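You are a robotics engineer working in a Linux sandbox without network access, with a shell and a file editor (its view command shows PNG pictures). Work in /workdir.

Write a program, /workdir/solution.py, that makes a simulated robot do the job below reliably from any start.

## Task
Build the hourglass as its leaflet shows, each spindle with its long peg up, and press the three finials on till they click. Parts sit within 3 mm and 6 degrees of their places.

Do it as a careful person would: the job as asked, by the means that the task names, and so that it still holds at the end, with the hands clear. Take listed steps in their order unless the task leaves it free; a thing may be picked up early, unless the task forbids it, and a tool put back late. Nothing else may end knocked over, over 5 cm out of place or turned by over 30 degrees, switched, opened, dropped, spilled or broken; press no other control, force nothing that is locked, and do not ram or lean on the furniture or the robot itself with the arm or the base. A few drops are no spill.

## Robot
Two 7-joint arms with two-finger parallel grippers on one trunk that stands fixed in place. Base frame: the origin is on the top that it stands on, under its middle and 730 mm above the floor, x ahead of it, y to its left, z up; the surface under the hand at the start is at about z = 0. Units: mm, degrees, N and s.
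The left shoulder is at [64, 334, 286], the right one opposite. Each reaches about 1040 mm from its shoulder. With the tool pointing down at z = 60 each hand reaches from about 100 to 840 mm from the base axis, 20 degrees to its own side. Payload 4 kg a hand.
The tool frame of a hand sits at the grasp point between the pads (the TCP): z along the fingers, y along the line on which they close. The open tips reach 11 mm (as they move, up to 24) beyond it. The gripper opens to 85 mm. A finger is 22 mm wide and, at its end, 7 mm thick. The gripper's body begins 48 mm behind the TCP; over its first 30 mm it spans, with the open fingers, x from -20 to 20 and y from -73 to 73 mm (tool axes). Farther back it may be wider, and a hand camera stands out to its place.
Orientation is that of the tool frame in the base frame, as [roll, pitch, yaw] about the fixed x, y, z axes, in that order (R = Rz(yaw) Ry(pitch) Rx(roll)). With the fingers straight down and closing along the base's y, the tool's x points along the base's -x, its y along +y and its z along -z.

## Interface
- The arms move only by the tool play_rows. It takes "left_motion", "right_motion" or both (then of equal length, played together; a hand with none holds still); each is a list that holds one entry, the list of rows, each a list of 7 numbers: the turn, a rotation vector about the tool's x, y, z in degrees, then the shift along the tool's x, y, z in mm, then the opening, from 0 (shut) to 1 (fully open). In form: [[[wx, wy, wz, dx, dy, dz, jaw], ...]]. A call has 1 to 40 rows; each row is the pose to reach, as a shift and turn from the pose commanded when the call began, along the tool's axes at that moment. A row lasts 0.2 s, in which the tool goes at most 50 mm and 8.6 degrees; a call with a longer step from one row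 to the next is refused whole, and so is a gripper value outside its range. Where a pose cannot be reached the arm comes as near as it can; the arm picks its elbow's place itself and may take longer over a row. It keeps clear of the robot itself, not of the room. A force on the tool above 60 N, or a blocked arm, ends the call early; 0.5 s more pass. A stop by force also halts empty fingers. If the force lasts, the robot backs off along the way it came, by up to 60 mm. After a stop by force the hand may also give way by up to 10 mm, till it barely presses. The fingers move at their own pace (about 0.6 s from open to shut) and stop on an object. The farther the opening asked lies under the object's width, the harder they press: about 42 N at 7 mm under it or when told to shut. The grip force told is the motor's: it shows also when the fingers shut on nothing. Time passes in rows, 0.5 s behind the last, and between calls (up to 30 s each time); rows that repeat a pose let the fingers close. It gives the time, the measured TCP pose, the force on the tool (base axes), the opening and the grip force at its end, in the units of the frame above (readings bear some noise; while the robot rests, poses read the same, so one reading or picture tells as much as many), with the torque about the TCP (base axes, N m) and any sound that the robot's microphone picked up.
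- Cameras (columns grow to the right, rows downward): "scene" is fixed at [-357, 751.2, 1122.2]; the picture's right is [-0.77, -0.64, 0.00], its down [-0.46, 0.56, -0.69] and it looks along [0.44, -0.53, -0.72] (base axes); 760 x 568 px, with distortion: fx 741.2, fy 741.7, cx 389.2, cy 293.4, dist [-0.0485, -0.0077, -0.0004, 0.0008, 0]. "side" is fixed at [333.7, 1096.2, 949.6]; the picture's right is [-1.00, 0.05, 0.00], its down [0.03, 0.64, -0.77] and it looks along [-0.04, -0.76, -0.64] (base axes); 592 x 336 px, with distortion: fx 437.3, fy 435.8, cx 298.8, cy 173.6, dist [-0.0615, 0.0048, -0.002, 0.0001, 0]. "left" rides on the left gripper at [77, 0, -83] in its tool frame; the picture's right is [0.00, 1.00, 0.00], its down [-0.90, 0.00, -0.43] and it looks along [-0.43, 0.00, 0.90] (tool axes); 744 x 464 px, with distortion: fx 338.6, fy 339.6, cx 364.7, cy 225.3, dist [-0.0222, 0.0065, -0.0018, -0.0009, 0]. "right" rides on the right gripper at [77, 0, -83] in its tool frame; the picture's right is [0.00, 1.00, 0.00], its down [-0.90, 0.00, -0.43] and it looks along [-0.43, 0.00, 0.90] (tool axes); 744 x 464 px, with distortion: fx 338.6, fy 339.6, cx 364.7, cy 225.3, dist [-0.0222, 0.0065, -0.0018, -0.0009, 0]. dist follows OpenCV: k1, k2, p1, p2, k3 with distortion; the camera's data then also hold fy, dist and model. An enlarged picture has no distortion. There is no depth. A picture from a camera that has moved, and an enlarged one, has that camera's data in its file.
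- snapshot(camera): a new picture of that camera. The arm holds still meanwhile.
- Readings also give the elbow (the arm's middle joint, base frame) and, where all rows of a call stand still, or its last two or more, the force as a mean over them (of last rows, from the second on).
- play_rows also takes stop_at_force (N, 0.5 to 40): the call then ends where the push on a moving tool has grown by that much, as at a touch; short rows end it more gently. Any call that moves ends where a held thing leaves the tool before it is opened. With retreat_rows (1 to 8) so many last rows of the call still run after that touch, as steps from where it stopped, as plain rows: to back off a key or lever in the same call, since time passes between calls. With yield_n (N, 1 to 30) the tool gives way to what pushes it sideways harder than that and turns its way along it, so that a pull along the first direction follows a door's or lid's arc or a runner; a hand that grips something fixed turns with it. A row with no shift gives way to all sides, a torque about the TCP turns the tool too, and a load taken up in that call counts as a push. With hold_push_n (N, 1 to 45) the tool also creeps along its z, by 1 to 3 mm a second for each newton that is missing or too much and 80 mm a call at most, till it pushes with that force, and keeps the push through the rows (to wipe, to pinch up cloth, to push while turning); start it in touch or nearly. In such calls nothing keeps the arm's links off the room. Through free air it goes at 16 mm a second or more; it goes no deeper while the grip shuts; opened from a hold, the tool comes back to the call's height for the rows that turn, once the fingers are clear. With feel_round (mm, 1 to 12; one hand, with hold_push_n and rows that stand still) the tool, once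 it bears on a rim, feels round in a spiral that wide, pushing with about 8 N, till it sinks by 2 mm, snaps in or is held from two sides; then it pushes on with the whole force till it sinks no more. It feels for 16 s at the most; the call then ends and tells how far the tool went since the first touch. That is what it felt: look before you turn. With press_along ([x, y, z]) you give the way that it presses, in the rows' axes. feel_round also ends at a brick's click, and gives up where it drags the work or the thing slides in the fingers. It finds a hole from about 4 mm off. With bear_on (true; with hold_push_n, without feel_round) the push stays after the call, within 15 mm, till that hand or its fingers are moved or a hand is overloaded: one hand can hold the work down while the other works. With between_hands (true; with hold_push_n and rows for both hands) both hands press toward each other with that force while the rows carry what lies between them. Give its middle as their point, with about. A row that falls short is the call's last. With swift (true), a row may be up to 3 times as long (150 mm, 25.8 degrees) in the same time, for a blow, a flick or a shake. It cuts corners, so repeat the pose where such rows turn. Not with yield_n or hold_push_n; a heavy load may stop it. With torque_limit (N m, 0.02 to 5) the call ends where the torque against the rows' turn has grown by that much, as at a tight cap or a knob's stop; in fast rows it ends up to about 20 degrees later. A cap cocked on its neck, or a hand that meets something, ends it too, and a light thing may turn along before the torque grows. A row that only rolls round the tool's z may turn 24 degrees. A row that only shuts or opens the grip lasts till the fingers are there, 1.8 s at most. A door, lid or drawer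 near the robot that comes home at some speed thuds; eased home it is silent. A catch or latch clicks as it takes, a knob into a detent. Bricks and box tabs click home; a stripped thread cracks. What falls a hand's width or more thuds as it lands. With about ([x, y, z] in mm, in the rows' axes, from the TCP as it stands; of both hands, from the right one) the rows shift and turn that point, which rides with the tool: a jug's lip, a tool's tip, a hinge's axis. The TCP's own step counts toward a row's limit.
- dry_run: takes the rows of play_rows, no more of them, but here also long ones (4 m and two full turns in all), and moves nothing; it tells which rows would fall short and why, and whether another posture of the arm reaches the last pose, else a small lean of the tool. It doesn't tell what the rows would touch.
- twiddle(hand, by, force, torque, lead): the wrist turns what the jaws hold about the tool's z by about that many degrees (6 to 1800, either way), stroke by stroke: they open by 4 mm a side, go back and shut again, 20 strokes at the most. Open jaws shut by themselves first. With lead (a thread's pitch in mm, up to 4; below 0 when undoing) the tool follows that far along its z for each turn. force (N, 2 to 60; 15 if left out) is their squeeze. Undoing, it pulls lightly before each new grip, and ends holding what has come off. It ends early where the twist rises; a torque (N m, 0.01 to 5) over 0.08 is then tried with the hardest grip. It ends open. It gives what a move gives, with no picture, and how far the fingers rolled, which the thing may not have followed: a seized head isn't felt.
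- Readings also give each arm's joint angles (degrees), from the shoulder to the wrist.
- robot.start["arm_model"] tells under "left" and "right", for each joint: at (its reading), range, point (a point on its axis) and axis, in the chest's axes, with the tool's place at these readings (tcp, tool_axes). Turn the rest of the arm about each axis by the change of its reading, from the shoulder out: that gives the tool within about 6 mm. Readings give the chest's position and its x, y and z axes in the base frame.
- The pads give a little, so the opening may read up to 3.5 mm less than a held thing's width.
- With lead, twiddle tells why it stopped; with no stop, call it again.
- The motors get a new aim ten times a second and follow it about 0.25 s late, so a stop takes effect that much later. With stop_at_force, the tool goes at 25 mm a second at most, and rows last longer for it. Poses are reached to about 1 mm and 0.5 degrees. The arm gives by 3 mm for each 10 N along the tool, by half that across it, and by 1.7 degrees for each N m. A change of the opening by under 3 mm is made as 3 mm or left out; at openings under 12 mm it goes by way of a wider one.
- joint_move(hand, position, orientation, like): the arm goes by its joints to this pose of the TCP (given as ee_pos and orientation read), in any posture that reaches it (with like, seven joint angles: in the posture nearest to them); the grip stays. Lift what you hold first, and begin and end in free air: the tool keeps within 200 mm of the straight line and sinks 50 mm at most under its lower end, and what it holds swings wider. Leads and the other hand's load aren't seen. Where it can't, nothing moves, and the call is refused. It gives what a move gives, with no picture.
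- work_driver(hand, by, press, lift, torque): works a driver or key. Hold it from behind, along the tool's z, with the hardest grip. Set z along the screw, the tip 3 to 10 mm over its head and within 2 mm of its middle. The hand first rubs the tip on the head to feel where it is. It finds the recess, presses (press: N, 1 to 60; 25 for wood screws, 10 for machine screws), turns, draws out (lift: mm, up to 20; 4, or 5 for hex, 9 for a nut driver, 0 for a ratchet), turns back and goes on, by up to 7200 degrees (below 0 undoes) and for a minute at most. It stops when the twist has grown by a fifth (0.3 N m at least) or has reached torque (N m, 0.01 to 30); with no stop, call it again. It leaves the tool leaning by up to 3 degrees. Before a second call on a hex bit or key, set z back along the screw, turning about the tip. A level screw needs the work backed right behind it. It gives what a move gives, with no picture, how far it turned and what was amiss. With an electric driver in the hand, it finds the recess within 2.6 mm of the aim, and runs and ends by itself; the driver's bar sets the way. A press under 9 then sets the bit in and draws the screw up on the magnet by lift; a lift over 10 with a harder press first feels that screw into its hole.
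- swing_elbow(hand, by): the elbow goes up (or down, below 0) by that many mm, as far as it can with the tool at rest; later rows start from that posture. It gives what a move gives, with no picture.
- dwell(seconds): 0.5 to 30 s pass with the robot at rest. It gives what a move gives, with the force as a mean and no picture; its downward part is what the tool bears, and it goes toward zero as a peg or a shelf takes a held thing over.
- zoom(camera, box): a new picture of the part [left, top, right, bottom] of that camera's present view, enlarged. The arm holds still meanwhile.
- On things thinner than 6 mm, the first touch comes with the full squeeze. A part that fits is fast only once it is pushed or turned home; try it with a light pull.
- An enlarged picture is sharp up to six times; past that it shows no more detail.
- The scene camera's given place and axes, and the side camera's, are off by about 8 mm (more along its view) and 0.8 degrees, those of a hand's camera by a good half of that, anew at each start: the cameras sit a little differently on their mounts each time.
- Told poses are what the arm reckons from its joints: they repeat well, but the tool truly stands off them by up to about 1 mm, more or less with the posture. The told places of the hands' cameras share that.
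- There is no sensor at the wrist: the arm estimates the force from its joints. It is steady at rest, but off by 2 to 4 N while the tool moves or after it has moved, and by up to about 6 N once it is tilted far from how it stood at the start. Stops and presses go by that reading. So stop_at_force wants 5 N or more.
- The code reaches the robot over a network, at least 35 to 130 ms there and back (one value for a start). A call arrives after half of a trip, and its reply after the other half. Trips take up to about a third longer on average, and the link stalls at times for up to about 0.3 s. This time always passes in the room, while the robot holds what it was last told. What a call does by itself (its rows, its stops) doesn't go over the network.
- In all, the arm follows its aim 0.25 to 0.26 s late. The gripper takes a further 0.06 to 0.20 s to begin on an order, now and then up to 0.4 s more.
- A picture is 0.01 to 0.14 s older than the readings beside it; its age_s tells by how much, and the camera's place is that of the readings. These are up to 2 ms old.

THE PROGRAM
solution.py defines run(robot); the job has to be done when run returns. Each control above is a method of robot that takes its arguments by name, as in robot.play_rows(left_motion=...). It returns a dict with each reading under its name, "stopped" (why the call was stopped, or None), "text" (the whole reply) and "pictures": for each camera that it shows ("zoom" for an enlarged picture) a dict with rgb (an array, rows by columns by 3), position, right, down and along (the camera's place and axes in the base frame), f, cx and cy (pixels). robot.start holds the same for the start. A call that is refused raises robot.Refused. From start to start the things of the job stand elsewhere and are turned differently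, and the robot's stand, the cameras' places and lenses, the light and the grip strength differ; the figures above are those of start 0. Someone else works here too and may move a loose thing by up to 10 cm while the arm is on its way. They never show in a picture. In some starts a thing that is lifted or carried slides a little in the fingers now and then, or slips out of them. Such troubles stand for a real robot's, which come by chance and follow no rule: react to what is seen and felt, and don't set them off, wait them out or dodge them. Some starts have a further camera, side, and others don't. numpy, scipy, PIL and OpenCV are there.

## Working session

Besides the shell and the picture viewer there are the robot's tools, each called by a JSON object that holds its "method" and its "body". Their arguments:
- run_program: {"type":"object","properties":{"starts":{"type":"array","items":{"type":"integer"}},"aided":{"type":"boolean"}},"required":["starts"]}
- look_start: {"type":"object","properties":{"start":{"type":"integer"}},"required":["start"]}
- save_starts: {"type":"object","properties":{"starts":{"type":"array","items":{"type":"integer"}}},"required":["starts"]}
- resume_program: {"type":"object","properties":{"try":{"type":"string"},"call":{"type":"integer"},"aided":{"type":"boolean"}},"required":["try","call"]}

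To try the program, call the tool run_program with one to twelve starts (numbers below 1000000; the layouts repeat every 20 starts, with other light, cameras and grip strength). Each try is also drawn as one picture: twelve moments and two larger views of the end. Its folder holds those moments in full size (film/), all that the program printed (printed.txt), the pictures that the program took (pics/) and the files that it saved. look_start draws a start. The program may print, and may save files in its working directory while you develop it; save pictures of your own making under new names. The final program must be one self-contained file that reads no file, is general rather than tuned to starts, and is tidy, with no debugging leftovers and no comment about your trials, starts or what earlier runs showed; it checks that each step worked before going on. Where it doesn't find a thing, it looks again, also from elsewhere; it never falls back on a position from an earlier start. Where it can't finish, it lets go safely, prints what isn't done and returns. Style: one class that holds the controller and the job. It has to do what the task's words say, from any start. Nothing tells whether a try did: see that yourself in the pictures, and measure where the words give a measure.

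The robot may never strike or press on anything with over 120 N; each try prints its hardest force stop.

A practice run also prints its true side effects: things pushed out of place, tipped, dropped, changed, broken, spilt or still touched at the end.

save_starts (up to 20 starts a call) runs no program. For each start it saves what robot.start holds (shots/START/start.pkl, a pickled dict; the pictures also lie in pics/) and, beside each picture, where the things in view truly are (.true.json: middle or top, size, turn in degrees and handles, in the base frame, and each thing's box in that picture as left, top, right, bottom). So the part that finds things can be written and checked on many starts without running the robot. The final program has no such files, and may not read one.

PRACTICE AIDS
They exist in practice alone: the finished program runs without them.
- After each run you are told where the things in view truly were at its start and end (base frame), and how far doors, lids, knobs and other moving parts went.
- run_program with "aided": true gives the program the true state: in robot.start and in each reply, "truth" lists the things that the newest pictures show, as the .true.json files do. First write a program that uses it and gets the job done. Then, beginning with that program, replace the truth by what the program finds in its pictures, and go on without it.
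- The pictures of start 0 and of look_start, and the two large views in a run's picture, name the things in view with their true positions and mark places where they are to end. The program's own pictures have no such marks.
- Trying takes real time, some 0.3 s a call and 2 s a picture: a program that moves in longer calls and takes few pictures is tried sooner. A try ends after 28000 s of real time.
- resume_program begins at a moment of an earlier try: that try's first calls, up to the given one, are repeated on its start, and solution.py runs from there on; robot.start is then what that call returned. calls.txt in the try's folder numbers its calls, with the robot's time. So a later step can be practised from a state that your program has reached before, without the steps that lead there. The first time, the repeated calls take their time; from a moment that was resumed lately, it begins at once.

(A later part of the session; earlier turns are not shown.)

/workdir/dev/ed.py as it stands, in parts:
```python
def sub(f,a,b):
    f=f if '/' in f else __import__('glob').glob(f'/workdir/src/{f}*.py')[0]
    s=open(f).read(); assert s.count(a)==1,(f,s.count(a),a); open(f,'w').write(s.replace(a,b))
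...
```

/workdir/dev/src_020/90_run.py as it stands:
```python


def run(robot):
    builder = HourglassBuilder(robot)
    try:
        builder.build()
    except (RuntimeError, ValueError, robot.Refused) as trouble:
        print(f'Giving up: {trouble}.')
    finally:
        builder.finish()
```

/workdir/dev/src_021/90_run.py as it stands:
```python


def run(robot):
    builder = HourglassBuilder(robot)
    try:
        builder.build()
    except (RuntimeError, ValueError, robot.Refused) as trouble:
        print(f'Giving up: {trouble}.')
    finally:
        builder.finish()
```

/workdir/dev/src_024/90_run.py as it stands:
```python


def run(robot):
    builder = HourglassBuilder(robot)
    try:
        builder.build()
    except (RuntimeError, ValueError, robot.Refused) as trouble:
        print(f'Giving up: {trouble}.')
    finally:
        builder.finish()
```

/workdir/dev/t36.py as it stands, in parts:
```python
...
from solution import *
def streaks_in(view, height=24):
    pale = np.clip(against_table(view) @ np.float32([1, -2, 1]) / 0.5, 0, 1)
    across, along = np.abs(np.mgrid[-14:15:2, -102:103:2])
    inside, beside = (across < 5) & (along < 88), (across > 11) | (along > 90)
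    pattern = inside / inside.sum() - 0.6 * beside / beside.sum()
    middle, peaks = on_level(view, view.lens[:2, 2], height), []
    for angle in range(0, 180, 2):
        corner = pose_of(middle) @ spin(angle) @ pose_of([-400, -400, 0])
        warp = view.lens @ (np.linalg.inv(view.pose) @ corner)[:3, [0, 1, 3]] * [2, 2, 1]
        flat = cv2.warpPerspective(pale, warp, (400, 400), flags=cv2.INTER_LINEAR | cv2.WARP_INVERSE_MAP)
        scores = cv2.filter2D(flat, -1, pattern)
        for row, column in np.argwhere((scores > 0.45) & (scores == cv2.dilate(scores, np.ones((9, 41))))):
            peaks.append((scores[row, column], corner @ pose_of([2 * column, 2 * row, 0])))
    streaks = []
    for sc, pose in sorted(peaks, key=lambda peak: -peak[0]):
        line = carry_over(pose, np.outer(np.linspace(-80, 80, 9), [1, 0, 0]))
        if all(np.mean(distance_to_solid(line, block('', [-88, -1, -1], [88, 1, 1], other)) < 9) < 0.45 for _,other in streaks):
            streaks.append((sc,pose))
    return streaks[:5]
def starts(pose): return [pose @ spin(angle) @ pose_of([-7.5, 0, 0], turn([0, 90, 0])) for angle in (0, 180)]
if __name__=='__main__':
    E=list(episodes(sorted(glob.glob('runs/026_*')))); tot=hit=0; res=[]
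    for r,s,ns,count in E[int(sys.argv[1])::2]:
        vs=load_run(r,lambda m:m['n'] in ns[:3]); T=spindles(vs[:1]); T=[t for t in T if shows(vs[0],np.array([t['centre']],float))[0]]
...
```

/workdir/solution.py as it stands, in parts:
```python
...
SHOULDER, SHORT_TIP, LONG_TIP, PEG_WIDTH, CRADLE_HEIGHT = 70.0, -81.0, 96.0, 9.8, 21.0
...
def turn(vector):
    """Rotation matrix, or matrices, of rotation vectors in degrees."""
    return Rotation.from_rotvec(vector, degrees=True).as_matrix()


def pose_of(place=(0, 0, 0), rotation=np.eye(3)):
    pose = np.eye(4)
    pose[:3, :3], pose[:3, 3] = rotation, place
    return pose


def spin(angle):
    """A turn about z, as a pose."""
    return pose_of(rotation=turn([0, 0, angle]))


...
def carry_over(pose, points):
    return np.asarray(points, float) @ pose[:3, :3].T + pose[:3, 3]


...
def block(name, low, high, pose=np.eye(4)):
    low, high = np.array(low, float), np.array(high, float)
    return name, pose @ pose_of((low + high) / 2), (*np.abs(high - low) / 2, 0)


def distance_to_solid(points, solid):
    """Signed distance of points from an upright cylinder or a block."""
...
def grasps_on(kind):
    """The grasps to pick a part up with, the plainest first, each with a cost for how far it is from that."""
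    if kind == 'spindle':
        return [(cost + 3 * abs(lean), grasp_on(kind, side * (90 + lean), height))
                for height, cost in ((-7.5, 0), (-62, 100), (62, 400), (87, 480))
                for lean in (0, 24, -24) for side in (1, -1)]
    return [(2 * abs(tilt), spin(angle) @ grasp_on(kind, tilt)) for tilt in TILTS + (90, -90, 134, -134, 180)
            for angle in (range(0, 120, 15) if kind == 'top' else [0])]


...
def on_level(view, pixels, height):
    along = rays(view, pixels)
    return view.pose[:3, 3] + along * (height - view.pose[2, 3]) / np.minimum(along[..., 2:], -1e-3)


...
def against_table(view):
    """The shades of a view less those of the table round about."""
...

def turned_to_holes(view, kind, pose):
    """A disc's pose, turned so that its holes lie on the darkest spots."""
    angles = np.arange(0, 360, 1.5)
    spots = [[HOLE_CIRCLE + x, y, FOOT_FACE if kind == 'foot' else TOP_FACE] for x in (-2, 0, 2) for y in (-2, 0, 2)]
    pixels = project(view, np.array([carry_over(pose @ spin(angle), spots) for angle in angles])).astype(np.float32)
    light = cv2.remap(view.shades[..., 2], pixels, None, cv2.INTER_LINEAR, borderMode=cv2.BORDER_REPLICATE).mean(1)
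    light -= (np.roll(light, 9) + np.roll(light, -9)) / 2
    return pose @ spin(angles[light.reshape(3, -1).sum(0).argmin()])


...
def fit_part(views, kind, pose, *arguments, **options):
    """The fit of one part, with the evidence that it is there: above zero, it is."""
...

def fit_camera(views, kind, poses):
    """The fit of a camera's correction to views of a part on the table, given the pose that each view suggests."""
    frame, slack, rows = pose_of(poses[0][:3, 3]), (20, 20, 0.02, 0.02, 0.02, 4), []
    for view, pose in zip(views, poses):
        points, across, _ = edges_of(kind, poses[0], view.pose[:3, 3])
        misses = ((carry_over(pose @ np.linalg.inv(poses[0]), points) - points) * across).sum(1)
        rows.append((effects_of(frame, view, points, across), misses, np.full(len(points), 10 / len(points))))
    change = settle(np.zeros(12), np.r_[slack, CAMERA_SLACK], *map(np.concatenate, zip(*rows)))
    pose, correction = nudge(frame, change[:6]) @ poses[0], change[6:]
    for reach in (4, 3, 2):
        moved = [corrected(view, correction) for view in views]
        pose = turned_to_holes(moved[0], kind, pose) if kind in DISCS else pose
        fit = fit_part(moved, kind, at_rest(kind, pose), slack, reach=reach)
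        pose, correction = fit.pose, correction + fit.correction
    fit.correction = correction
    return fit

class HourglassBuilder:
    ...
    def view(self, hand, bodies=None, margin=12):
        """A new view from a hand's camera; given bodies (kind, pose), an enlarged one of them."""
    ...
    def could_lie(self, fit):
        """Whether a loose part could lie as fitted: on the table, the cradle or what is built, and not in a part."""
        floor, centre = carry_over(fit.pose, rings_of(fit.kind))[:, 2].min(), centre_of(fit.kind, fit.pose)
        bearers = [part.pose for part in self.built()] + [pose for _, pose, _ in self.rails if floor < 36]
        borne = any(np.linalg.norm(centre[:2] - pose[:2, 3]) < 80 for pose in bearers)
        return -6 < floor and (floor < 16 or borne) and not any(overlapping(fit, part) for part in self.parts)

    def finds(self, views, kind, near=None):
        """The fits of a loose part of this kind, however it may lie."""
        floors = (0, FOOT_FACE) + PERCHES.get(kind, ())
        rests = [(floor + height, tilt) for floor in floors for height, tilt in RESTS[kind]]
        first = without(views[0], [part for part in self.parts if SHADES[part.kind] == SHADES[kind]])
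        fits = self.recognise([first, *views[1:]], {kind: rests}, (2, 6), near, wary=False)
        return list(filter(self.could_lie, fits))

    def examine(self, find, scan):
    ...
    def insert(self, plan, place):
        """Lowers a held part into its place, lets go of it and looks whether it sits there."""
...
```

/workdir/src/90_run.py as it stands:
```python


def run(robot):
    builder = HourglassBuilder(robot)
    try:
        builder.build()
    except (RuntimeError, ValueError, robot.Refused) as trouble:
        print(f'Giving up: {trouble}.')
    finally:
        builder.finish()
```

```bash
cd /workdir; cat src/30_motion.py; sed -n 118,130p src/40_look.py
```

```text
class HourglassBuilder:
    """Finds the parts, moves the arms and puts the hourglass together.

    A move or a check that fails raises RuntimeError; the step is then taken up again from where things stand.
    """

    def __init__(self, robot):
        self.robot = robot
        self.state = dict(robot.start)
        chest = np.array(self.state['chest position'])
        self.arms = {hand: arm_from_model(self.state['arm_model'][hand], chest) for hand in HANDS}
        self.jaw = dict.fromkeys(HANDS, JAW_SPAN)
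        self.load = dict.fromkeys(HANDS)
        self.parts, self.serial = [], itertools.count(1)
        self.last_seen, self.clicks, self.setbacks, self.vain_searches, self.foot_confirmed = {}, 0, 0, 0, False
        self.rails, self.bumps, self.misses, self.cloud, self.clutter = [], [], [], np.zeros((0, 3)), None
        self.ground, (self.walls, self.sills, self.farthest) = 0, np.zeros((3, len(HEADINGS)))
        pictures = robot.start['pictures']
        self.mount = {hand: np.linalg.inv(self.tool(hand)) @ camera_pose(pictures[hand]) for hand in HANDS}
        self.correction = {}
        self.random = np.random.default_rng(0)

    # ------------------------------------------------------------------------------------ readings

    def call(self, control, **arguments):
        """Calls a control of the robot, keeps its readings, notices lost parts and counts clicks; a pop undoes one."""
        reply = getattr(self.robot, control)(**arguments)
        self.state.update(reply)
        sounds = ' '.join(re.findall('heard:(.*)', reply['text']))
        self.clicks += len(re.findall('snap|click', sounds)) - len(re.findall('pop', sounds))
        for hand, load in self.load.items():
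            if load and (self.width(hand) < 4 or f'({hand} hand): the held thing left' in (reply['stopped'] or '')):
                self.load[hand], load.part.pose = None, self.tool(hand) @ load.pose
                self.strike_off(load.part)
                raise RuntimeError(f'the {load.kind} has slipped out of the {hand} hand')
        return reply

    def tool(self, hand):
        rotation = Rotation.from_euler('xyz', self.state[hand + '_orientation'], degrees=True).as_matrix()
        return pose_of(self.state[hand + '_ee_pos'], rotation)

    def posture(self, hand):
        return np.array(self.state[hand + '_joint angles'])

    def width(self, hand):
        return self.state[hand + '_width']

    # --------------------------------------------------------------------------------- bookkeeping

    def note(self, kind, pose):
        """Enters a part; it gets a place when it is built in. A spindle in the cradle tells where the rails are."""
        name = f'{kind} {next(self.serial)}'
        part = SimpleNamespace(kind=kind, name=name, pose=pose, place=None, stray=False, clicked=False)
        self.parts.append(part)
        if kind == 'foot':
            part.place = np.eye(4)
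        if kind == 'spindle' and abs(pose[2, 3] - CRADLE_HEIGHT) < 1e-3:
            notches = pose_of(pose[:3, 3] * [1, 1, 0], axes_from(UP, pose[:3, 2]))
            self.rails = [rail for rail in self.rails if distance_to_solid(notches[:3, 3], rail) > 35]
            self.rails += [block('rail', [58 * side, -21, 0], [68 * side, 21, 17], notches) for side in (1, -1)]
        return part

    def strike_off(self, part):
        self.parts = [other for other in self.parts if other is not part]
        self.last_seen[part.kind] = centre_of(part.kind, part.pose)

    def missing(self):
        return [kind for kind, count in COUNTS.items() if sum(part.kind == kind for part in self.parts) < count]

    def built(self):
        return [part for part in self.parts if part.place is not None]

    def part_at(self, place):
        return next((part for part in self.built() if np.allclose(part.place, place)), None)

    def foot(self):
        return self.part_at(np.eye(4))

    def move_assembly(self, pose):
        for part in self.built():
            part.pose = pose @ part.place

    # ------------------------------------------------------------------------------- keeping clear

    def distance_to_walls(self, points):
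        """How far points lie inside the room, as far as that is known along each heading."""
        reach, heights = points[..., :2] @ HEADINGS.T, points[..., 2]
        beside, over = (self.sills - reach).min(-1), np.maximum(SILL_LOW - heights, heights - SILL_HIGH)
        return np.minimum((self.walls - reach).min(-1), np.hypot(np.maximum(beside, 0), np.maximum(over, 0)))

    def trunk(self):
        """The parts of the robot that don't move: the camera stand and the base of each arm."""
        pole = pose_of([10, 0, 85], turn([0, -14, 0]))
        solids = [cylinder('stand', np.eye(4), 50, 0, 70), block('stand', [-105, -28, 55], [86, 28, 102]),
                  cylinder('stand', pole, 26, 0, 650), cylinder('stand', pole, 110, 650, 950)]
        for hand, arm in self.arms.items():
            solids += [cylinder(hand, pose_of(arm.shoulder), *bulk) for bulk in ((50, -286, -70), (64, -70, 50))]
        return solids

    def solids(self):
        """Everything that stands still, as cylinders and blocks."""
        held = [load.part.name for load in self.load.values() if load]
        parts = [cylinder(part.name, part.pose, *bulk) for part in self.parts if part.name not in held
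                 for bulk in BULK[part.kind]]
        table = block('table', [-2000, -2000, -100], [2000, 2000, self.ground])
        return [table] + self.trunk() + parts + self.rails + self.bumps

    def room_at(self, spots, part):
        """How far spots lie from the walls and from all that stands on the table, other than this part."""
        gaps = [distance_to_solid(spots, solid) for solid in self.solids()[1:] if solid[0] != part.name]
        if self.clutter:
            gaps.append(self.clutter.query(spots)[0])
        return np.min(gaps + [self.distance_to_walls(spots)], 0)

    def balls(self, hand, postures, opening, load):
        """The moving part of an arm as balls: centres, radii, and which of them are finger tips or the held part."""
        tools, places, _ = forward(self.arms[hand], postures)
        shoulder, elbow, wrist = places[:, 1, None], places[:, 3, None], places[:, 5, None]
        links = np.concatenate([shoulder + (elbow - shoulder) * np.linspace(0.3, 1, 6)[:, None],
                                elbow + (wrist - elbow) * np.linspace(0.2, 1, 5)[:, None]], 1)
        local, tips = hand_balls(opening or (GRIP[load.kind][0] if load else 0), load)
        centres = np.concatenate([links, local[:, :3] @ tools[:, :3, :3].transpose(0, 2, 1) + tools[:, None, :3, 3]], 1)
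        radii = np.r_[50, 50, 50, 52, 56, 58, 54, 48, 44, 48, 52, local[:, 3]]
        return centres, radii, np.r_[np.zeros(links.shape[1], bool), tips]

    def arm_now(self, hand):
        centres, radii, _ = self.balls(hand, self.posture(hand), self.jaw[hand], self.load[hand])
        return centres[0], radii

    def clearance(self, hand, postures, opening, load, touch=(), other=None):
        """The least gap for each posture. Tips may touch the things named; other: balls of the other arm."""
        centres, radii, tips = self.balls(hand, postures, opening, load)
        least = (self.distance_to_walls(centres) - radii).min(1)
        for solid in self.solids():
            if not (load and solid[0] == load.part.name):
                some = ~tips if solid[0] in touch else slice(8 if solid[0] == hand else 0, None)
                least = np.minimum(least, (distance_to_solid(centres[:, some], solid) - radii[some]).min(1))
        if self.clutter:
            least = np.minimum(least, (self.clutter.query(centres, distance_upper_bound=120)[0] - radii).min(1) - 8)
        own = np.linalg.norm(centres[:, 12:, None] - centres[:, None, :3], axis=3) - radii[12:, None] - radii[:3]
        least = np.minimum(least, own.min((1, 2)) - 25)
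        if other is not None:
            least = np.minimum(least, gaps_to_balls(centres, radii, *other))
        return least

    # ------------------------------------------------------------------------------------ planning

    def plan(self, hand, strokes, opening, load=None, touch=(), costs=0.0, other=None, least=3.0):
        """Chooses among strokes, each a list of tool poses, and finds the postures for it.

        Returns None if no stroke is both within reach and clear. After setbacks it tries other and tighter ones.
        """
        if not len(strokes):
            return None
        arm, strokes, daring = self.arms[hand], np.array(strokes), min(self.setbacks, 6)
        least, costs = least - daring, costs + self.random.uniform(0, 15 * daring, len(strokes))
        postures, index = rough_postures(arm, strokes[:, -1])
        keep = joint_room(arm, postures).min(1) > -5
        postures, index = postures[keep], index[keep]
        track, cost = np.zeros((len(index), 0, 7)), costs[index]
        for step in reversed(range(strokes.shape[1])):
            if not len(index):
                return None
            postures, arrived = follow(arm, postures, strokes[index, step])
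            track = np.concatenate([postures[:, None], track], 1)
            keep = arrived & (joint_room(arm, postures) > [8, 5, 8, 3, 8, 5, 8]).all(1)
            postures, index, track, cost = postures[keep], index[keep], track[keep], cost[keep]
        if not len(index):
            return None
        cost = cost + np.max([awkwardness(arm, track[:, step]) for step in range(track.shape[1])], 0)
        cost += np.abs(track[:, 0] - self.posture(hand)) @ [0.12, 0.12, 0.12, 0.05, 0.08, 0.08, 0.04]
        cost += np.maximum(620 - forward(arm, track[:, -1])[1][:, 3, 2], 0) / 8
        best = None
        for batch in np.array_split(np.argsort(cost), 1 + len(cost) // 150):
            if best and best.cost < cost[batch[0]]:
                break
            gaps = self.clearance(hand, track[batch].reshape(-1, 7), opening, load, touch, other)
            gaps = gaps.reshape(len(batch), -1)
            total = cost[batch] + 2.5 * np.maximum(30 - gaps.min(1), 0) + 2 * np.maximum(30 - gaps[:, 0], 0)
            total[(gaps.min(1) < least) | (gaps[:, 0] < least + 6)] = np.inf
            pick = np.argmin(total)
            if total[pick] < (best.cost if best else np.inf):
                chosen = batch[pick]
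                best = SimpleNamespace(hand=hand, cost=total[pick], poses=strokes[index[chosen]], track=track[chosen],
                                       opening=opening, load=load)
        return best

    def detours(self, hand, start, goal, trees):
        """Stacks of postures to go round by: right above the way, then ever farther off it and off the ways found."""
        arm = self.arms[hand]
        line = np.tile(np.linspace(start, goal, 5), (5, 1))
        raised = forward(arm, line)[0]
        raised[:, 2, 3] += np.repeat([30, 60, 100, 150, 220], 5)
        postures, arrived = follow(arm, line, raised, 8)
        yield postures[arrived]
        for spread in (8, 15, 25, 40, 60):
            yield start + (goal - start) * self.random.uniform(0, 1, (120, 1)) + self.random.normal(0, spread, (120, 7))
            reached = [way[-1] for way in min(trees, key=len)]
            yield self.random.choice(reached, 120) + self.random.normal(0, spread / 2, (120, 7))

    def route(self, hand, goal, margin):
        """Postures that lead to the goal along clear straight lines in joint space, or None."""
        arm, start, other = self.arms[hand], self.posture(hand), self.arm_now(OTHER[hand])

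        def gaps(postures):
            return self.clearance(hand, postures, self.jaw[hand], self.load[hand], other=other)

        ends = np.array([start, goal])
        at_ends = gaps(ends)

        def clear(a, b):
            line = np.linspace(a, b, 2 + int(np.abs(b - a) @ [1, 1, 0.8, 0.8, 0.5, 0.5, 0.2] / 3))
            wanted = np.minimum(margin, (at_ends - 3 + np.abs(line[:, None] - ends).max(2) * margin / 50).min(1))
            return all((gaps(line[some]) >= wanted[some]).all() for some in (slice(None, None, 6), slice(None)))

        def length(*way):
            return np.linalg.norm(np.diff(way, axis=0) * [1, 1, 1, 1, 0.7, 0.7, 0.3], axis=1).sum()

        def reach(tree, via):
            nearest = sorted(tree[1:], key=lambda way: length(way[-1], via))[:2]
            return next((way + [via] for way in tree[:1] + nearest if clear(way[-1], via)), None)

        if clear(start, goal):
            return [goal]
        trees = [[start]], [[goal]]
        for vias in self.detours(hand, start, goal, trees):
            vias = vias[joint_room(arm, vias).min(1) > 6]
            vias = vias[gaps(vias) > margin + 5] if len(vias) else vias
            for via in sorted(vias, key=lambda via: length(start, via, goal))[:25]:
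                leaving, arriving = (reach(tree, via) for tree in trees)
                if leaving and arriving:
                    return leaving[1:] + arriving[-2::-1]
                for tree, way in zip(trees, (leaving, arriving)):
                    tree += [way] if way else []
        return None

    # -------------------------------------------------------------------------------------- moving

    def joint_move(self, hand, posture):
        tool = forward(self.arms[hand], posture)[0][0]
        angles = Rotation.from_matrix(tool[:3, :3]).as_euler('xyz', degrees=True)
        return self.call('joint_move', hand=hand, position=tool[:3, 3].tolist(), orientation=angles.tolist(),
                         like=posture.tolist())

    def hop(self, hand, goal, depth=0):
        """A straight move in joint space, in pieces so short that the tool hardly leaves its chord."""
        start = self.posture(hand)
        places = forward(self.arms[hand], np.linspace(start, goal, 11))[0][:, :3, 3]
        bulge = np.linalg.norm(places - np.linspace(places[0], places[-1], 11), axis=1).max()
        if depth > 3 or (bulge < 90 and places[:, 2].min() > places[[0, -1], 2].min() - 30):
            with contextlib.suppress(self.robot.Refused):
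                if self.joint_move(hand, goal)['stopped']:
                    self.back_off(hand, start)
                return
            if depth > 2:
                raise RuntimeError(f'the {hand} arm refuses its way')
        self.hop(hand, (start + goal) / 2, depth + 1)
        self.hop(hand, goal, depth + 1)

    def back_off(self, hand, posture):
        """Takes a blocked arm back the way it came. What it met high up is a fixture, to keep clear of."""
        if self.tool(hand)[2, 3] > 300:
            self.bumps.append(cylinder('bump', self.tool(hand), 60, -130, 20))
        with contextlib.suppress(self.robot.Refused):
            self.joint_move(hand, posture)
        raise RuntimeError(f'the {hand} arm was blocked')

    def swept_by(self, plan):
        centres, radii, _ = self.balls(plan.hand, plan.track, plan.opening, plan.load)
        return centres.reshape(-1, 3), np.tile(radii, len(centres))

    def in_the_way(self, plan):
        """Whether the other arm stands in the way of a planned stroke."""
        centres, radii = self.arm_now(OTHER[plan.hand])
        return gaps_to_balls(centres[None], radii, *self.swept_by(plan))[0] < 45

    def park(self, hand, keep_off=None):
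        """Raises an arm to a resting place on its own side."""
        sideways = np.sign(self.arms[hand].shoulder[1]) * np.array([100, 200, 300, 430, 580])
        spots = list(itertools.product((150, 240, 330, 440), sideways, (400, 520, 640)))
        poses = [[pose_of(spot, axes_from(-UP, x))] for spot in spots for x in ([1, 0, 0], [0, 1, 0], [0, -1, 0])]
        costs = np.repeat([abs(abs(y) - 430) / 10 for _, y, _ in spots], 3)
        other = self.arm_now(OTHER[hand])
        if keep_off is not None:
            other = np.r_[other[0], keep_off[0]], np.r_[other[1], keep_off[1] + 25]
        plan = self.plan(hand, poses, self.jaw[hand], self.load[hand], costs=costs, other=other, least=10)
        if not plan:
            raise RuntimeError(f'there is no resting place for the {hand} arm')
        self.travel(plan, make_room=False)

    def travel(self, plan, make_room=True):
        """Brings an arm to the start of a planned stroke; the other arm makes room."""
        hand = plan.hand
        if make_room and self.in_the_way(plan):
            self.park(OTHER[hand], self.swept_by(plan))
        way = self.route(hand, plan.track[0], 25)
        if not way and make_room:
            sweep = np.r_[np.linspace(self.posture(hand), plan.track[0], 6), plan.track]
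            self.park(OTHER[hand], self.swept_by(SimpleNamespace(**vars(plan) | {'track': sweep})))
            way = self.route(hand, plan.track[0], 25)
        way = way or self.route(hand, plan.track[0], 12)
        if not way:
            raise RuntimeError(f'there is no clear way for the {hand} arm')
        for posture in way:
            self.hop(hand, posture)

    def slide(self, hand, goal=None, pace=30.0, opening=None, wait=0, **options):
        """Moves the tool along a straight line, by pace mm a row, and sets the fingers."""
        if opening is not None:
            self.jaw[hand] = opening
        shift, twist = np.zeros((2, 3)) if goal is None else gap_between(self.tool(hand), goal)
        count = int(np.clip(np.ceil(max(np.linalg.norm(shift) / pace, np.linalg.norm(twist) / 6)), 1, 40 - wait))
        shares = np.minimum(np.arange(1, count + wait + 1) / count, 1)
        rows = [[*(twist * share).tolist(), *(shift * share).tolist(), self.jaw[hand] / JAW_SPAN] for share in shares]
        return self.call('play_rows', **{hand + '_motion': [rows]}, **options)

    def rise(self, hand, by):
        self.slide(hand, shifted(self.tool(hand), UP * by), pace=15)

    def lower(self, hand, goal, above, beyond=0.0):
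        """Lines the tool up above a goal and lowers it till it is there or touches. Returns the height left."""
        for height, pace in ((above, 5), (above, 5), (-beyond, 3)):
            if self.slide(hand, shifted(goal, UP * height), pace, stop_at_force=10)['stopped']:
                break
        return self.tool(hand)[2, 3] - goal[2, 3]

    def bear_down(self, hand, push, goal=None, **options):
        down = self.tool(hand)[:3, :3].T @ -UP
        self.slide(hand, goal, wait=4, hold_push_n=push, press_along=down.tolist(), **options)
        points = 10 * np.unique(np.round(stereo_points(views[1], views[::2]) / 10), axis=0)
        centres, radii = views[1].balls
        keep = (points[:, 2] > -20) & ((np.linalg.norm(points[:, None] - centres, axis=2) - radii).min(1) > 30)
        for solid in self.trunk():
            keep &= distance_to_solid(points, solid) > 50
        self.cloud = np.unique(np.r_[self.cloud, points[keep]], axis=0)
        ranges = np.linalg.norm(points[:, :2] - views[1].pose[:2, 3], axis=1)
        indoors = keep & (points[:, 2] < SILL_LOW) & (ranges < 800)
        if len(spots := np.unique(points[indoors, :2], axis=0)) > 20:
            reach, self.farthest = np.sort([np.sort(spots @ HEADINGS.T, axis=0)[-20] - 15, self.farthest], axis=0)
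            self.walls, self.sills = np.maximum(self.walls, reach), np.maximum(self.sills, reach - SILL_DEPTH)
        self.sort_cloud()
```

```bash
cd /workdir; cat dev/piles.py dev/job1.py dev/job3.py dev/harness.py dev/sb.sh dev/ev.sh dev/ed.py; sed -n 1,25p src/15_shapes.py
```

```text
"""The first scans of all searches for spindles in the drop tests, with truth."""
from vis import *
def episodes(runs,first=1):
    for r in runs:
        log=open(r+'/log.txt').read().split('\n'); n=0; starts=[]
        for l in log:
            if l.startswith('  #'): n=int(l.split()[0][1:])
            if l.startswith('> search spindle'): starts.append(n)
        meta=pickle.load(open(r+'/meta.pkl','rb'))
        for s in starts:
            ms=[]
            for m in meta:
                if m['n']>s:
                    if m['tag']!='search': break
                    ms.append(m)
            ns=[m['n'] for m in ms[:3*first]]
            if len(ns)>=3: yield r,s,ns,len(ms)
def spindles(views):
    out=[]
    for v in views:
        for t in v.m['truth'] or []:
            if t['name']=='turned spindle' and t['centre'][2]<90 and all(np.linalg.norm(np.subtract(t['centre'],o['centre']))>2 for o in out): out.append(t)
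    return out
if __name__=='__main__':
    E=list(episodes(sorted(glob.glob('runs/026_*')))); print(len(E)); ims=[]
    for r,s,ns,count in E:
        if count>12:
            v=load_run(r,lambda m:m['n']==ns[0])[0]; T=spindles([v])
            if not T: print(r,s,'none in view'); continue
            P=S.project(v,np.array([t['centre'] for t in T],float)); c=P.mean(0); im=bgr(v); h=110
            c=np.clip(c,h,np.array(im.shape[1::-1])-h).astype(int); im=cv2.resize(im[c[1]-h:c[1]+h,c[0]-h:c[0]+h],(300,300),interpolation=cv2.INTER_CUBIC)
            cv2.putText(im,f"{r[-4:]} {s} ({count})",(3,16),0,.55,(255,0,0),2); ims.append(im)
    W=6; out=np.zeros((300*((len(ims)+W-1)//W),300*W,3),np.uint8)
    for i,im in enumerate(ims): out[i//W*300:i//W*300+300,i%W*300:i%W*300+300]=im
    cv2.imwrite('v/show.png',out)


def _wrap(name):
    def f(self,*a,**k):
        desc=' '.join(x if isinstance(x,str) else getattr(x,'name',None) or getattr(x,'hand','') for x in a if not isinstance(x,(list,np.ndarray,dict,tuple)))
        print(f'> {name} {desc}'); old,self.tag=self.tag,name; t=time.process_time()
        try: return getattr(super(Dev,self),name)(*a,**k)
        finally: self.tag=old
    return f
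_fit_part=fit_part; LAST=[]
def fit_part(*a,**k):
    f=_fit_part(*a,**k); LAST.append(f); return f
_fit_bodies=fit_bodies; BODIES=[]
def fit_bodies(*a,**k):
    f=_fit_bodies(*a,**k); BODIES.append(f); return f
_fit_camera=fit_camera
def fit_camera(*a):
    f=_fit_camera(*a); print('   camera',f.kind,f'{f.share:.2f}',f.correction); return f
class Dev(Logged):
    for _n in 'calibrate search find_assembly review push_clear fetch take hand_over set_down insert press_home park'.split(): locals()[_n]=_wrap(_n)
    def note(self,kind,pose):
        p=super().note(kind,pose); print('   noted',p.name,centre_of(kind,pose),self.true_off(kind,pose)); return p
    def measure_part(self,hand,part):
        old=part.pose; del LAST[:]
        try: super().measure_part(hand,part)
        finally: print('   PART',part.kind,'shares',*[f'{f.share:.2f}' for f in LAST],'moved',part.pose[:3,3]-old[:3,3],self.true_off(part.kind,part.pose))
    def measure_load(self,hand):
        L=self.load[hand]; old=L.pose; del LAST[:]
        super().measure_load(hand)
        print('   LOAD',L.kind,f'share {max(f.share for f in LAST[:18 if L.kind=="glass" else 6]):.2f} best {max(f.share for f in LAST):.2f} n {LAST[0].count}','moved',centre_of(L.kind,L.pose)-centre_of(L.kind,old),f'{angle_between(L.pose[:3,2],old[:3,2]):.1f}',self.true_off(L.kind,self.tool(hand)@L.pose))
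    def measure_hosts(self,views,kind,*a):
        old=self.foot().pose; del BODIES[:]; r=super().measure_hosts(views,kind,*a); new=self.foot().pose
        print('   HOSTS',kind,r,f'share {BODIES[0].share:.2f}/{BODIES[-1].share:.2f} n {BODIES[0].count} fits {len(BODIES)}','moved',new[:3,3]-old[:3,3],f'{yaw_of(new)-yaw_of(old):.1f}',self.true_off('foot',new)); return r
    def in_place(self,views,kind,place):
        r=super().in_place(views,kind,place); f=LAST[-1]
        print('   PLACED',kind,r,f'share {f.share:.2f} n {f.count} tilt {angle_between(f.pose[:3,2],UP):.1f}',self.true_off(kind,f.pose)); return r
    def examine(self,find,view):
        print('   EXAMINE',find.kind,centre_of(find.kind,find.pose),f'share {find.share:.2f}'); fits=list(super().examine(find,view))
        for f in sorted(fits,key=lambda f:-f.merit)[:4]: print(f'      merit {f.merit:.2f}',centre_of(f.kind,f.pose),self.true_off(f.kind,f.pose))
        return fits
    def lower(self,hand,goal,*a):
        r=super().lower(hand,goal,*a); print('   lowered, left',self.tool(hand)[:3,3]-goal[:3,3]); return r
    def job(self):
        try: self.build()
        finally: self.finish()
        undone=self.undone()
        return f"undone {undone} sim {self.state['t']:.0f} calls {self.n} setbacks {open('log.txt').read().count('Setback')}"
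def run(robot): logged_run(Dev,robot)

class DropTest(Dev):
    def held(self): return next((h for h in HANDS if self.load[h]),None)
    def ready(self):
        h=self.held()
        return bool(h) and abs(self.load[h].pose[2,2])<.6 and np.linalg.inv(self.load[h].pose)[2,3]<30
    def drop(self,hand):
        load=self.load[hand]; R=self.rng
        for _ in range(40):
            yaw=[R.normal(0,8),R.normal(90,15),R.uniform(0,180)][R.integers(3)]+180*R.integers(2)
            pose=self.C@pose_of([*R.normal(0,35,2),R.uniform(60,105)],turn([0,0,yaw])@turn([0,90+R.normal(0,12),0]))
            tools=[[t] for a in range(0,360,20) if (t:=pose@spin(a)@np.linalg.inv(load.pose))[2,2]<-.8]
            if plan:=self.plan(hand,tools,50,load,least=10):
                self.travel(plan); self.load[hand]=None; self.slide(hand,opening=45,wait=3)
                load.part.pose=self.tool(hand)@load.pose; self.strike_off(load.part); print('DROPPED',pose[:3,3],yaw); return
        raise RuntimeError('no drop')
    def note(self,kind,pose):
        if kind=='spindle' and hasattr(self,'C'):
            p=np.linalg.inv(self.C)@pose; print('   LIES',p[:3,3].round(),'yaw',round(bearing_of(p[:3,2])),'tilt',round(angle_between(p[:3,2],UP)))
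        return super().note(kind,pose)
    def job(self):
        self.rng=np.random.default_rng(int(abs(self.robot.start['left_joint angles'][0])*100)+int(self.robot.start['pictures']['left']['f']*10))
        self.survey(); sp=[p.pose for p in self.parts if p.kind=='spindle']
        self.C=pose_of(np.mean([p[:3,3] for p in sp],0)*[1,1,0],axes_from(UP,sp[0][:3,2])); out=[]
        for kind,place in LEAFLET[2:5]:
            for n in range(4):
                ok=self.persist(ATTEMPTS-4,lambda:self.ready() or self.vain_searches>2,self.advance,kind,place) and self.ready()
                print('RECOVERED',ok,self.setbacks); out.append(self.setbacks if ok else 'X')
                if not ok or self.n>620: break
                if n<3: self.persist(2,lambda:not self.held(),self.drop,self.held())
            if not ok or self.n>620: break
            self.persist(ATTEMPTS,lambda:self.part_at(place) or self.vain_searches>2,self.advance,kind,place); out.append('|')
            if not self.part_at(place): out.append('notplaced'); break
        self.finish()
        return ' '.join(map(str,out))+f" calls {self.n}"
def run(robot): logged_run(DropTest,robot)


import pickle,time,sys,traceback
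np.set_printoptions(precision=2,suppress=True,linewidth=170)
KIND={'hourglass foot':'foot','cork seat':'seat','sand glass':'glass','knobbed hourglass top':'top','turned spindle':'spindle','acorn finial':'finial'}
MID={'foot':11,'seat':7,'glass':72,'top':16,'spindle':7.5,'finial':12.5}
def yaw_of(pose): return bearing_of(pose[:3,0])
class Logged(HourglassBuilder):
    n=0; verbose=True
    def __init__(self,robot):
        super().__init__(robot); self.meta=[]; self.tag=''; self.real={}; self.moves=[]
    def call(self,control,**a):
        h=a.get('hand') or ('left' if 'left_motion' in a else 'right' if 'right_motion' in a else None); t=time.time(); q0=h and self.posture(h); w0=h and self.width(h)
        try: return super().call(control,**a)
        except self.robot.Refused as e:
            print('   REFUSED',control,str(e)[:150]); h=None; self.n-=1; raise
        finally:
            self.n+=1; S=self.state; self.real[control]=self.real.get(control,0)+time.time()-t
            if h:
                self.n+=0; self.moves.append((self.n,control,h,q0,self.posture(h),max(w0,self.width(h)),S['t']))
                extra=[l[:110] for l in S['text'].split('\n') if not l.startswith(('t:','left_','right_','chest','truth','head pan','force stops so','stops so')) and 'joints allow' not in l]
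                print(f"  #{self.n} {control[:1]}{h[0]} t{S['t']:.0f}",*S[h+'_ee_pos'],'F',*S[h+'_ft_force'],'w',S[h+'_width'],f'({time.time()-t:.0f}s)',*extra)
    def view(self,hand,*a,**k):
        v=super().view(hand,*a,**k); v.n=self.n
        self.meta.append(dict(n=self.n,tag=self.tag,hand=hand,pose=v.pose,lens=v.lens,slack=v.slack,tool=self.tool(hand),fingers=v.fingers,balls=v.balls,truth=self.state.get('truth'),parts=[(p.kind,p.pose.copy(),p.place is not None) for p in self.parts],load=self.load[hand] and (self.load[hand].part.kind,self.load[hand].pose.copy())))
        return v
    def true_off(self,kind,pose):
        self.known=getattr(self,'known',{})
        ts=[t for t in self.state.get('truth') or [] if KIND.get(t['name'])==kind]
        if not ts: return 'untold'
        c=carry_over(pose,[0,0,MID[kind]]); t=min(ts,key=lambda t:np.linalg.norm(t['centre']-c)); s=f"off {np.round(c-t['centre'],1)}"
        if kind in('foot','top'): s+=f" yaw {(yaw_of(pose)-t['yaw']-90+60)%120-60:.1f}"
        if kind=='spindle' and abs(pose[2,2])<.5: s+=f" yaw {(np.degrees(np.arctan2(pose[1,2],pose[0,2]))-t['yaw']-90+180)%360-180:.1f}"
        return s+f" tilt {angle_between(pose[:3,2],UP):.1f}/{t['tilt']}"
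def logged_run(cls,robot):
    t=time.time(); out=sys.stdout; sys.stdout=open('log.txt','w',buffering=1); d=cls(robot)
    try: m=d.job()
    except Exception as e: traceback.print_exc(file=sys.stdout); m=repr(e)
    pickle.dump(d.meta,open('meta.pkl','wb')); pickle.dump(dict(moves=d.moves,arms=d.arms,walls=d.walls,sills=d.sills,cloud=d.cloud,clutter=d.clutter and d.clutter.data),open('moves.pkl','wb')); print({k:round(v) for k,v in d.real.items()})
    sys.stdout.close(); sys.stdout=out; print(m,'real',round(time.time()-t),'cpu',round(time.process_time()))
#!/bin/bash
# setbacks of the logs of a run
for f in /workdir/runs/$1_start*/log.txt; do echo "== $(basename $(dirname $f))"; grep -n -E "Setback|> search|> find_a|> set_down|> review|Traceback|Giving|Not done|blocked|over 60|force on the tool was|thud|crack" $f | sed -E 's/ F [-0-9. ]+ w / w /' | cut -c1-130 | awk -F: '{k=$0; sub(/^[0-9]+:/,"",k); if(k!=p) print; p=k}' | head -${2:-14}; done
#!/bin/bash
# compact events of a log: run_start, from-line, count
awk '/^  #/{n=$1} /DROPPED|RECOVERED|Setback|> search|> set_down|> take|> push|> review|LIES|noted spindle|PART|EXAMINE/{print n, $0}' /workdir/runs/$1/log.txt | sed -E 's/ +/ /g; s/Setback: //; s/spindle //; s/([0-9])\.[0-9]+([] ])/\1\2/g' | awk -v a=${2:-0} '{k=substr($1,2)+0; if(k>=a) print}' | head -${3:-60} | cut -c1-110
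def sub(f,a,b):
    f=f if '/' in f else __import__('glob').glob(f'/workdir/src/{f}*.py')[0]
    s=open(f).read(); assert s.count(a)==1,(f,s.count(a),a); open(f,'w').write(s.replace(a,b))
def between(f,a,b,new):
    f=f if '/' in f else __import__('glob').glob(f'/workdir/src/{f}*.py')[0]
    s=open(f).read(); i=s.index(a); j=s.index(b,i+1) if b else len(s); open(f,'w').write(s[:i]+new+s[j:])


# -------------------------------------------------------------------------------------------- shapes

def mirrored(half, about):
    return [(radius, 2 * about - height) for radius, height in reversed(half)] + half


TURNING = [(8.9, 0.7), (8, 2.8), (6.5, 4.5), (6.6, 5.3), (7.8, 9.2), (8.5, 13.8), (8.1, 19.1), (6.6, 27.7), (5.5, 34.4),
           (5.2, 41.5), (5.7, 43.7), (7.3, 45.3), (8.3, 47), (8.3, 48.6), (7.5, 50.2), (6, 51.6), (8.9, 53.7),
           (8.9, 69.8), (4.9, 69.8)]
BULB = [(3.4, 72.1), (8.4, 77.6), (14.7, 84.2), (20.7, 93.5), (25.5, 104.3), (26.9, 112), (25.7, 120.1), (22.2, 127.3),
        (14, 133.7), (13.8, 143), (12.9, 144), (0, 144)]
MOULDING = [(60.6, -14), (61.2, -11), (60.7, -8.2), (59.7, -6.6), (58.1, -5.4), (59.2, -2.4), (57.6, 0)]
PROFILES = {  # radius and height, from the middle of the underside round to the middle of the upper side
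    'foot': [(0, 4), (56.3, 4.2), (59.1, 5.9), *np.add(MOULDING, [0, FOOT_FACE]), (20.1, 22), (19.1, 21),
             (19.1, 17.1), (0, 17)],
    'top': [(0, 0), (58, 0), *np.add(MOULDING, [0, TOP_FACE]), (20, 16), (13.7, 18), (13.8, 27), (12.5, 30.8), (0, 32)],
    'seat': [(0, 0), (17.8, 0), (18.8, 0.8), (18.9, 14), (15.4, 14), (14.4, 12.9), (14.5, 5), (0, 5)],
    'glass': mirrored(BULB, 72),
    'sand': [(0, 9.5), (12.2, 9.5), (21.2, 17.5), (24.2, 23.4), (25.7, 32.3), (0, 44.6)],
    'spindle': [(0, -81), (3.6, -81), (4.9, -79.9), *mirrored(TURNING, 0), (4.9, 94.4), (3.4, 95.7), (0, 95.7)],
    'finial': [(0, 0), (10, 0), (10.7, 0.5), (10.9, 9.1), (8.7, 10.5), (9.7, 13), (10.2, 16), (9.3, 19.8), (7.2, 22.9),
               (3.6, 24.8), (0, 25)],
    'blind hole': [(7, 22), (5.95, 22), (5.05, 21.1)],
```

```bash
cd /workdir; cp -r src dev/src_026; cat > /tmp/e1.py <<'EOF'
import sys; sys.path.insert(0,'/workdir/dev')
from ed import *
sub('20','''def turned_to_holes(view, kind, pose):''','''def streaks_in(view, height=24):
    """Pale streaks as long as a spindle, also such as touch or cross: poses with x along them, the clearest first."""
    pale = np.clip(against_table(view) @ np.float32([2, -4, 2]), 0, 1)
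    across, along = np.abs(np.mgrid[-14:15:2, -102:103:2])
    inside, beside = (across < 5) & (along < 88), (across > 11) | (along > 90)
    pattern = inside / inside.sum() - 0.6 * beside / beside.sum()
    middle, peaks, streaks = on_level(view, view.lens[:2, 2], height), [], []
    for angle in range(0, 180, 2):
        corner = pose_of(middle) @ spin(angle) @ pose_of([-400, -400, 0])
        warp = view.lens @ (np.linalg.inv(view.pose) @ corner)[:3, [0, 1, 3]] * [2, 2, 1]
        flat = cv2.warpPerspective(pale, warp, (400, 400), flags=cv2.INTER_LINEAR | cv2.WARP_INVERSE_MAP)
        scores = cv2.filter2D(flat, -1, pattern)
        for row, column in np.argwhere((scores > 0.5) & (scores == cv2.dilate(scores, np.ones((9, 41))))):
            peaks.append((scores[row, column], corner @ pose_of([2 * column, 2 * row, 0])))
    for _, pose in sorted(peaks, key=lambda peak: -peak[0])[:400]:
        line = carry_over(pose, np.outer(np.linspace(-80, 80, 9), [1, 0, 0]))
        if all(np.mean(distance_to_solid(line, block('', [-88, -1, -1], [88, 1, 1], other)) < 9) < 0.45
               for other in streaks):
            streaks.append(pose)
    return streaks[:5]


def turned_to_holes(view, kind, pose):''')
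sub('22','''def fit_camera(views, kind, poses):''','''def fit_streak(views, streak):
    """The fit of a spindle to a streak, with its long peg at the end that suits better."""
    fits = []
    for angle in (0, 180):
        pose = streak @ spin(angle) @ pose_of([-(SHORT_TIP + LONG_TIP) / 2, 0, 0], turn([0, 90, 0]))
        for reach in (5, 3):
            pose = (fit := fit_part(views, 'spindle', pose, (12, 12, 12, 10, 10, 5), reach=reach)).pose
        fits.append(fit)
    return max(fits, key=lambda fit: fit.share)


def fit_camera(views, kind, poses):''')
sub('40','''        return list(filter(self.could_lie, fits))
''','''        if kind == 'spindle':
            fits += [fit_streak(views, streak) for streak in streaks_in(views[0])
                     if near is None or np.linalg.norm(streak[:3, 3] - near) < 140]
        return sorted((fit for fit in fits if fit.evidence > 0 and self.could_lie(fit)), key=lambda fit: -fit.evidence)
''')
EOF
python /tmp/e1.py; dev/build.sh src/90_run.py; awk 'length>120' solution.py; cat dev/vis.py dev/state.py; for s in 1008 1013; do echo == $s; tail -3 runs/026_start$s/printed.txt; done; dev/ev.sh 026_start1008 440 70
```

```text
import sys; sys.path[:0]=['.','dev']
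import pickle,time,json,cv2,numpy as np
from mont import mont; from lay import things
import solution as S
from types import SimpleNamespace
np.set_printoptions(precision=2,suppress=True,linewidth=170)
def loadv(path):
    path=path.replace('.png',''); d=json.load(open(path+'.json')); d['rgb']=cv2.imread(path+'.png')[:,:,::-1]
    v=S.view_of(d); v.blind=np.zeros(v.shades.shape[:2],bool); return v
def bgr(v):
    L=v.shades@np.linalg.inv(np.array([[1,1,1/3],[0,-2,1/3],[-1,1,1/3]])); im=np.exp(L)-6
    return np.ascontiguousarray(np.clip(im*(200/np.quantile(im,.98)),0,255)[:,:,::-1]).astype(np.uint8)
def draw(v,bodies,screens=(),im=None,col=None,k=1,reach=.5):
    im=cv2.resize(bgr(v),None,fx=k,fy=k,interpolation=cv2.INTER_CUBIC) if im is None else im
    p,a=S.visible_edges(v,bodies,list(screens))
    if len(p)<2: return im
    t,w=S.nearest_steps(v,p,a,reach)
    for q,ww in zip(S.project(v,p),w): cv2.circle(im,tuple((((q+.5)*k-.5)*8).astype(int)),8,col or ((0,255,0) if ww>.4 else (0,0,255)),-1,cv2.LINE_AA,3)
    return im
def crop(v,im,bodies,k=1,pad=15):
    p=np.concatenate([S.project(v,S.edges_of(kd,ps,v.pose[:3,3])[0]) for kd,ps in bodies])*k
    lo=np.maximum(p.min(0)-pad,0).astype(int); hi=(p.max(0)+pad).astype(int); return im[lo[1]:hi[1],lo[0]:hi[0]]
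def fitbox(im,w,h):
    f=min(w/im.shape[1],h/im.shape[0]); return cv2.resize(im,None,fx=f,fy=f,interpolation=cv2.INTER_AREA if f<1 else cv2.INTER_CUBIC)
KIND={'hourglass foot':'foot','cork seat':'seat','sand glass':'glass','knobbed hourglass top':'top','turned spindle':'spindle','acorn finial':'finial'}
def true_pose(t):
    k=KIND[t['name']]; c=np.array(t['centre'],float)
    if k=='spindle':
        ax=S.turn([0,0,t['yaw']])@[0,1,0]; return S.pose_of(c-7.5*ax,S.axes_from(ax,S.UP))
    return S.pose_of(c*[1,1,0])@S.spin(t['yaw']+90)
def true_parts(s): return [(KIND[t['name']],true_pose(t)) for t in things(s) if t['name'] in KIND]
import glob,os
def load_run(r,pred=lambda m:True):
    meta=pickle.load(open(r+'/meta.pkl','rb'))
    fs=[f for f in sorted(glob.glob(r+'/pics/*.png'),key=lambda f:int(os.path.basename(f).split('_')[0])) if not os.path.basename(f).startswith('000')]
    assert len(fs)==len(meta),(len(fs),len(meta))
    out=[]
    for m,f in zip(meta,fs):
        if pred(m):
            v=loadv(f); v.told=v.pose; v.slack=np.array(m['slack'])[:6]; v.hand=m['hand']; v.pose=m['pose']; v.fingers=m['fingers']; v.balls=m['balls']; v.blind=S.covered_by(v,*v.balls); v.m=m; v.file=f; out.append(v)
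    return out
"""Rebuilds the controller's state at the end (or at call n) of a logged run, on the kinematic stand-in."""
from vis import *
from fake import Fake
from scipy.spatial import cKDTree
def rebuild(r,n=10**9,cls=None):
    r='runs/'+r; s=int(r.split('start')[1]); F=Fake(S,s%20); B=(cls or S.HourglassBuilder)(F)
    d=pickle.load(open(r+'/moves.pkl','rb')); meta=[m for m in pickle.load(open(r+'/meta.pkl','rb')) if m['n']<=n]
    B.walls,B.sills,B.cloud=d['walls'],d['sills'],d['cloud']; B.clutter=cKDTree(d['clutter']) if d['clutter'] is not None else None
    for m in d['moves']:
        if m[0]<=n: F.set(m[2],m[4]); F.st[m[2]+'_width']=m[5]; B.jaw[m[2]]=min(m[5],85)
    B.state.update(F.st)
    first=next(m for m in meta if m['tag'] not in('','calibrate','park'))
    for k,p,b in first['parts']:
        if k=='spindle': B.note(k,p)
    B.parts=[]; cr=list(B.rails)
    for k,p,b in meta[-1]['parts']: B.note(k,p).built=b
    B.rails=cr; foot=B.foot()
    for p in B.parts:
        if p.built and p is not foot: p.place=min((pl for k,pl in S.LEAFLET if k==p.kind),key=lambda pl:np.linalg.norm((foot.pose@pl-p.pose)[:3,3]))
    B.meta,B.moves=meta,d['moves']
    return B
def why(B,hand,postures,opening,load=None,touch=()):
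    c,r,tips=B.balls(hand,postures,opening,load); out={'walls':(B.distance_to_walls(c)-r)}
    for so in B.solids():
        if load and so[0]==load.part.name: continue
        g=S.distance_to_solid(c,so)-r
        if so[0] in touch: g[:,tips]=999
        if so[0]==hand: g[:,:8]=999
        out[so[0]]=np.minimum(out.get(so[0],999),g)
    if B.clutter: out['clutter']=B.clutter.query(c)[0]-r-8
    own=np.full(c.shape[:2],999.); own[:,12:]=(np.linalg.norm(c[:,12:,None]-c[:,None,:3],axis=3)-r[12:,None]-r[:3]).min(2); out['own']=own
    return [sorted((round(g[i].min()),k,int(g[i].argmin())) for k,g in out.items())[:3] for i in range(len(c))]
== 1008
0 1 0 0 | 0 0 0 0 | X calls 620 real 4669 cpu 820
== 1013
0 1 0 0 | 0 0 3 calls 768 real 4352 cpu 709
#445 EXAMINE [350 154 13] share 0.86
#451 LIES [ 34. -28. 12.] yaw 93 tilt 90
#451 noted 25 [350 155 12. ] off [ 0 -0 -1. ] yaw 179 tilt 90.0/90
#451 > take left 25
#454 PART shares 0 0 0 moved [0 0 0. ] off [ 0 0 -1. ] yaw 179 tilt 90.0/90
#461 RECOVERED True 0
#468 things have shifted since the move was planned.
#493 > search spindle
#536 EXAMINE [175 486 11] share 0.75
#544 LIES [-35. 343. 9.] yaw 173 tilt 90
#544 noted 26 [174. 488 9. ] off [-14 -2 -2. ] yaw 177 tilt 90.0/92
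#544 neither hand can get at the spindle.
#544 neither hand can get at the spindle.
#544 neither hand can get at the spindle.
#544 > review 
#554 neither hand can get at the spindle.
#554 neither hand can get at the spindle.
#554 neither hand can get at the spindle.
#554 neither hand can get at the spindle.
#554 > push_clear 26
#554 neither hand can get at the spindle.
#554 > search spindle
#569 EXAMINE [-647 805 8] share 0.65
#569 EXAMINE [174 485 15] share 0.59
#575 LIES [-35. 342. 12.] yaw 173 tilt 90
#575 noted 27 [173 488 12. ] off [-14 -3 1. ] yaw 177 tilt 90.0/92
#575 neither hand can get at the spindle.
#575 neither hand can get at the spindle.
#575 neither hand can get at the spindle.
#575 > push_clear 27
#575 neither hand can get at the spindle.
#575 > search spindle
#586 EXAMINE [172 488 11] share 0.78
#593 LIES [-36. 343. 10.] yaw -6 tilt 92
#593 noted 28 [172 488 10] off [-0 0 -0] yaw -1 tilt 91.8/92
#593 neither hand can get at the spindle.
#593 neither hand can get at the spindle.
#593 neither hand can get at the spindle.
#593 > review 
#601 neither hand can get at the spindle.
#601 neither hand can get at the spindle.
#601 neither hand can get at the spindle.
#601 neither hand can get at the spindle.
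#601 > push_clear 28
#601 neither hand can get at the spindle.
#601 > search spindle
#610 EXAMINE [-646 804 8 ] share 0.64
#610 EXAMINE [174 489 10] share 0.64
#616 LIES [-35. 342. 12.] yaw -7 tilt 90
#616 noted 29 [173 488 12. ] off [ 0 -0 1. ] yaw -2 tilt 90.0/92
#616 RECOVERED False 20
```

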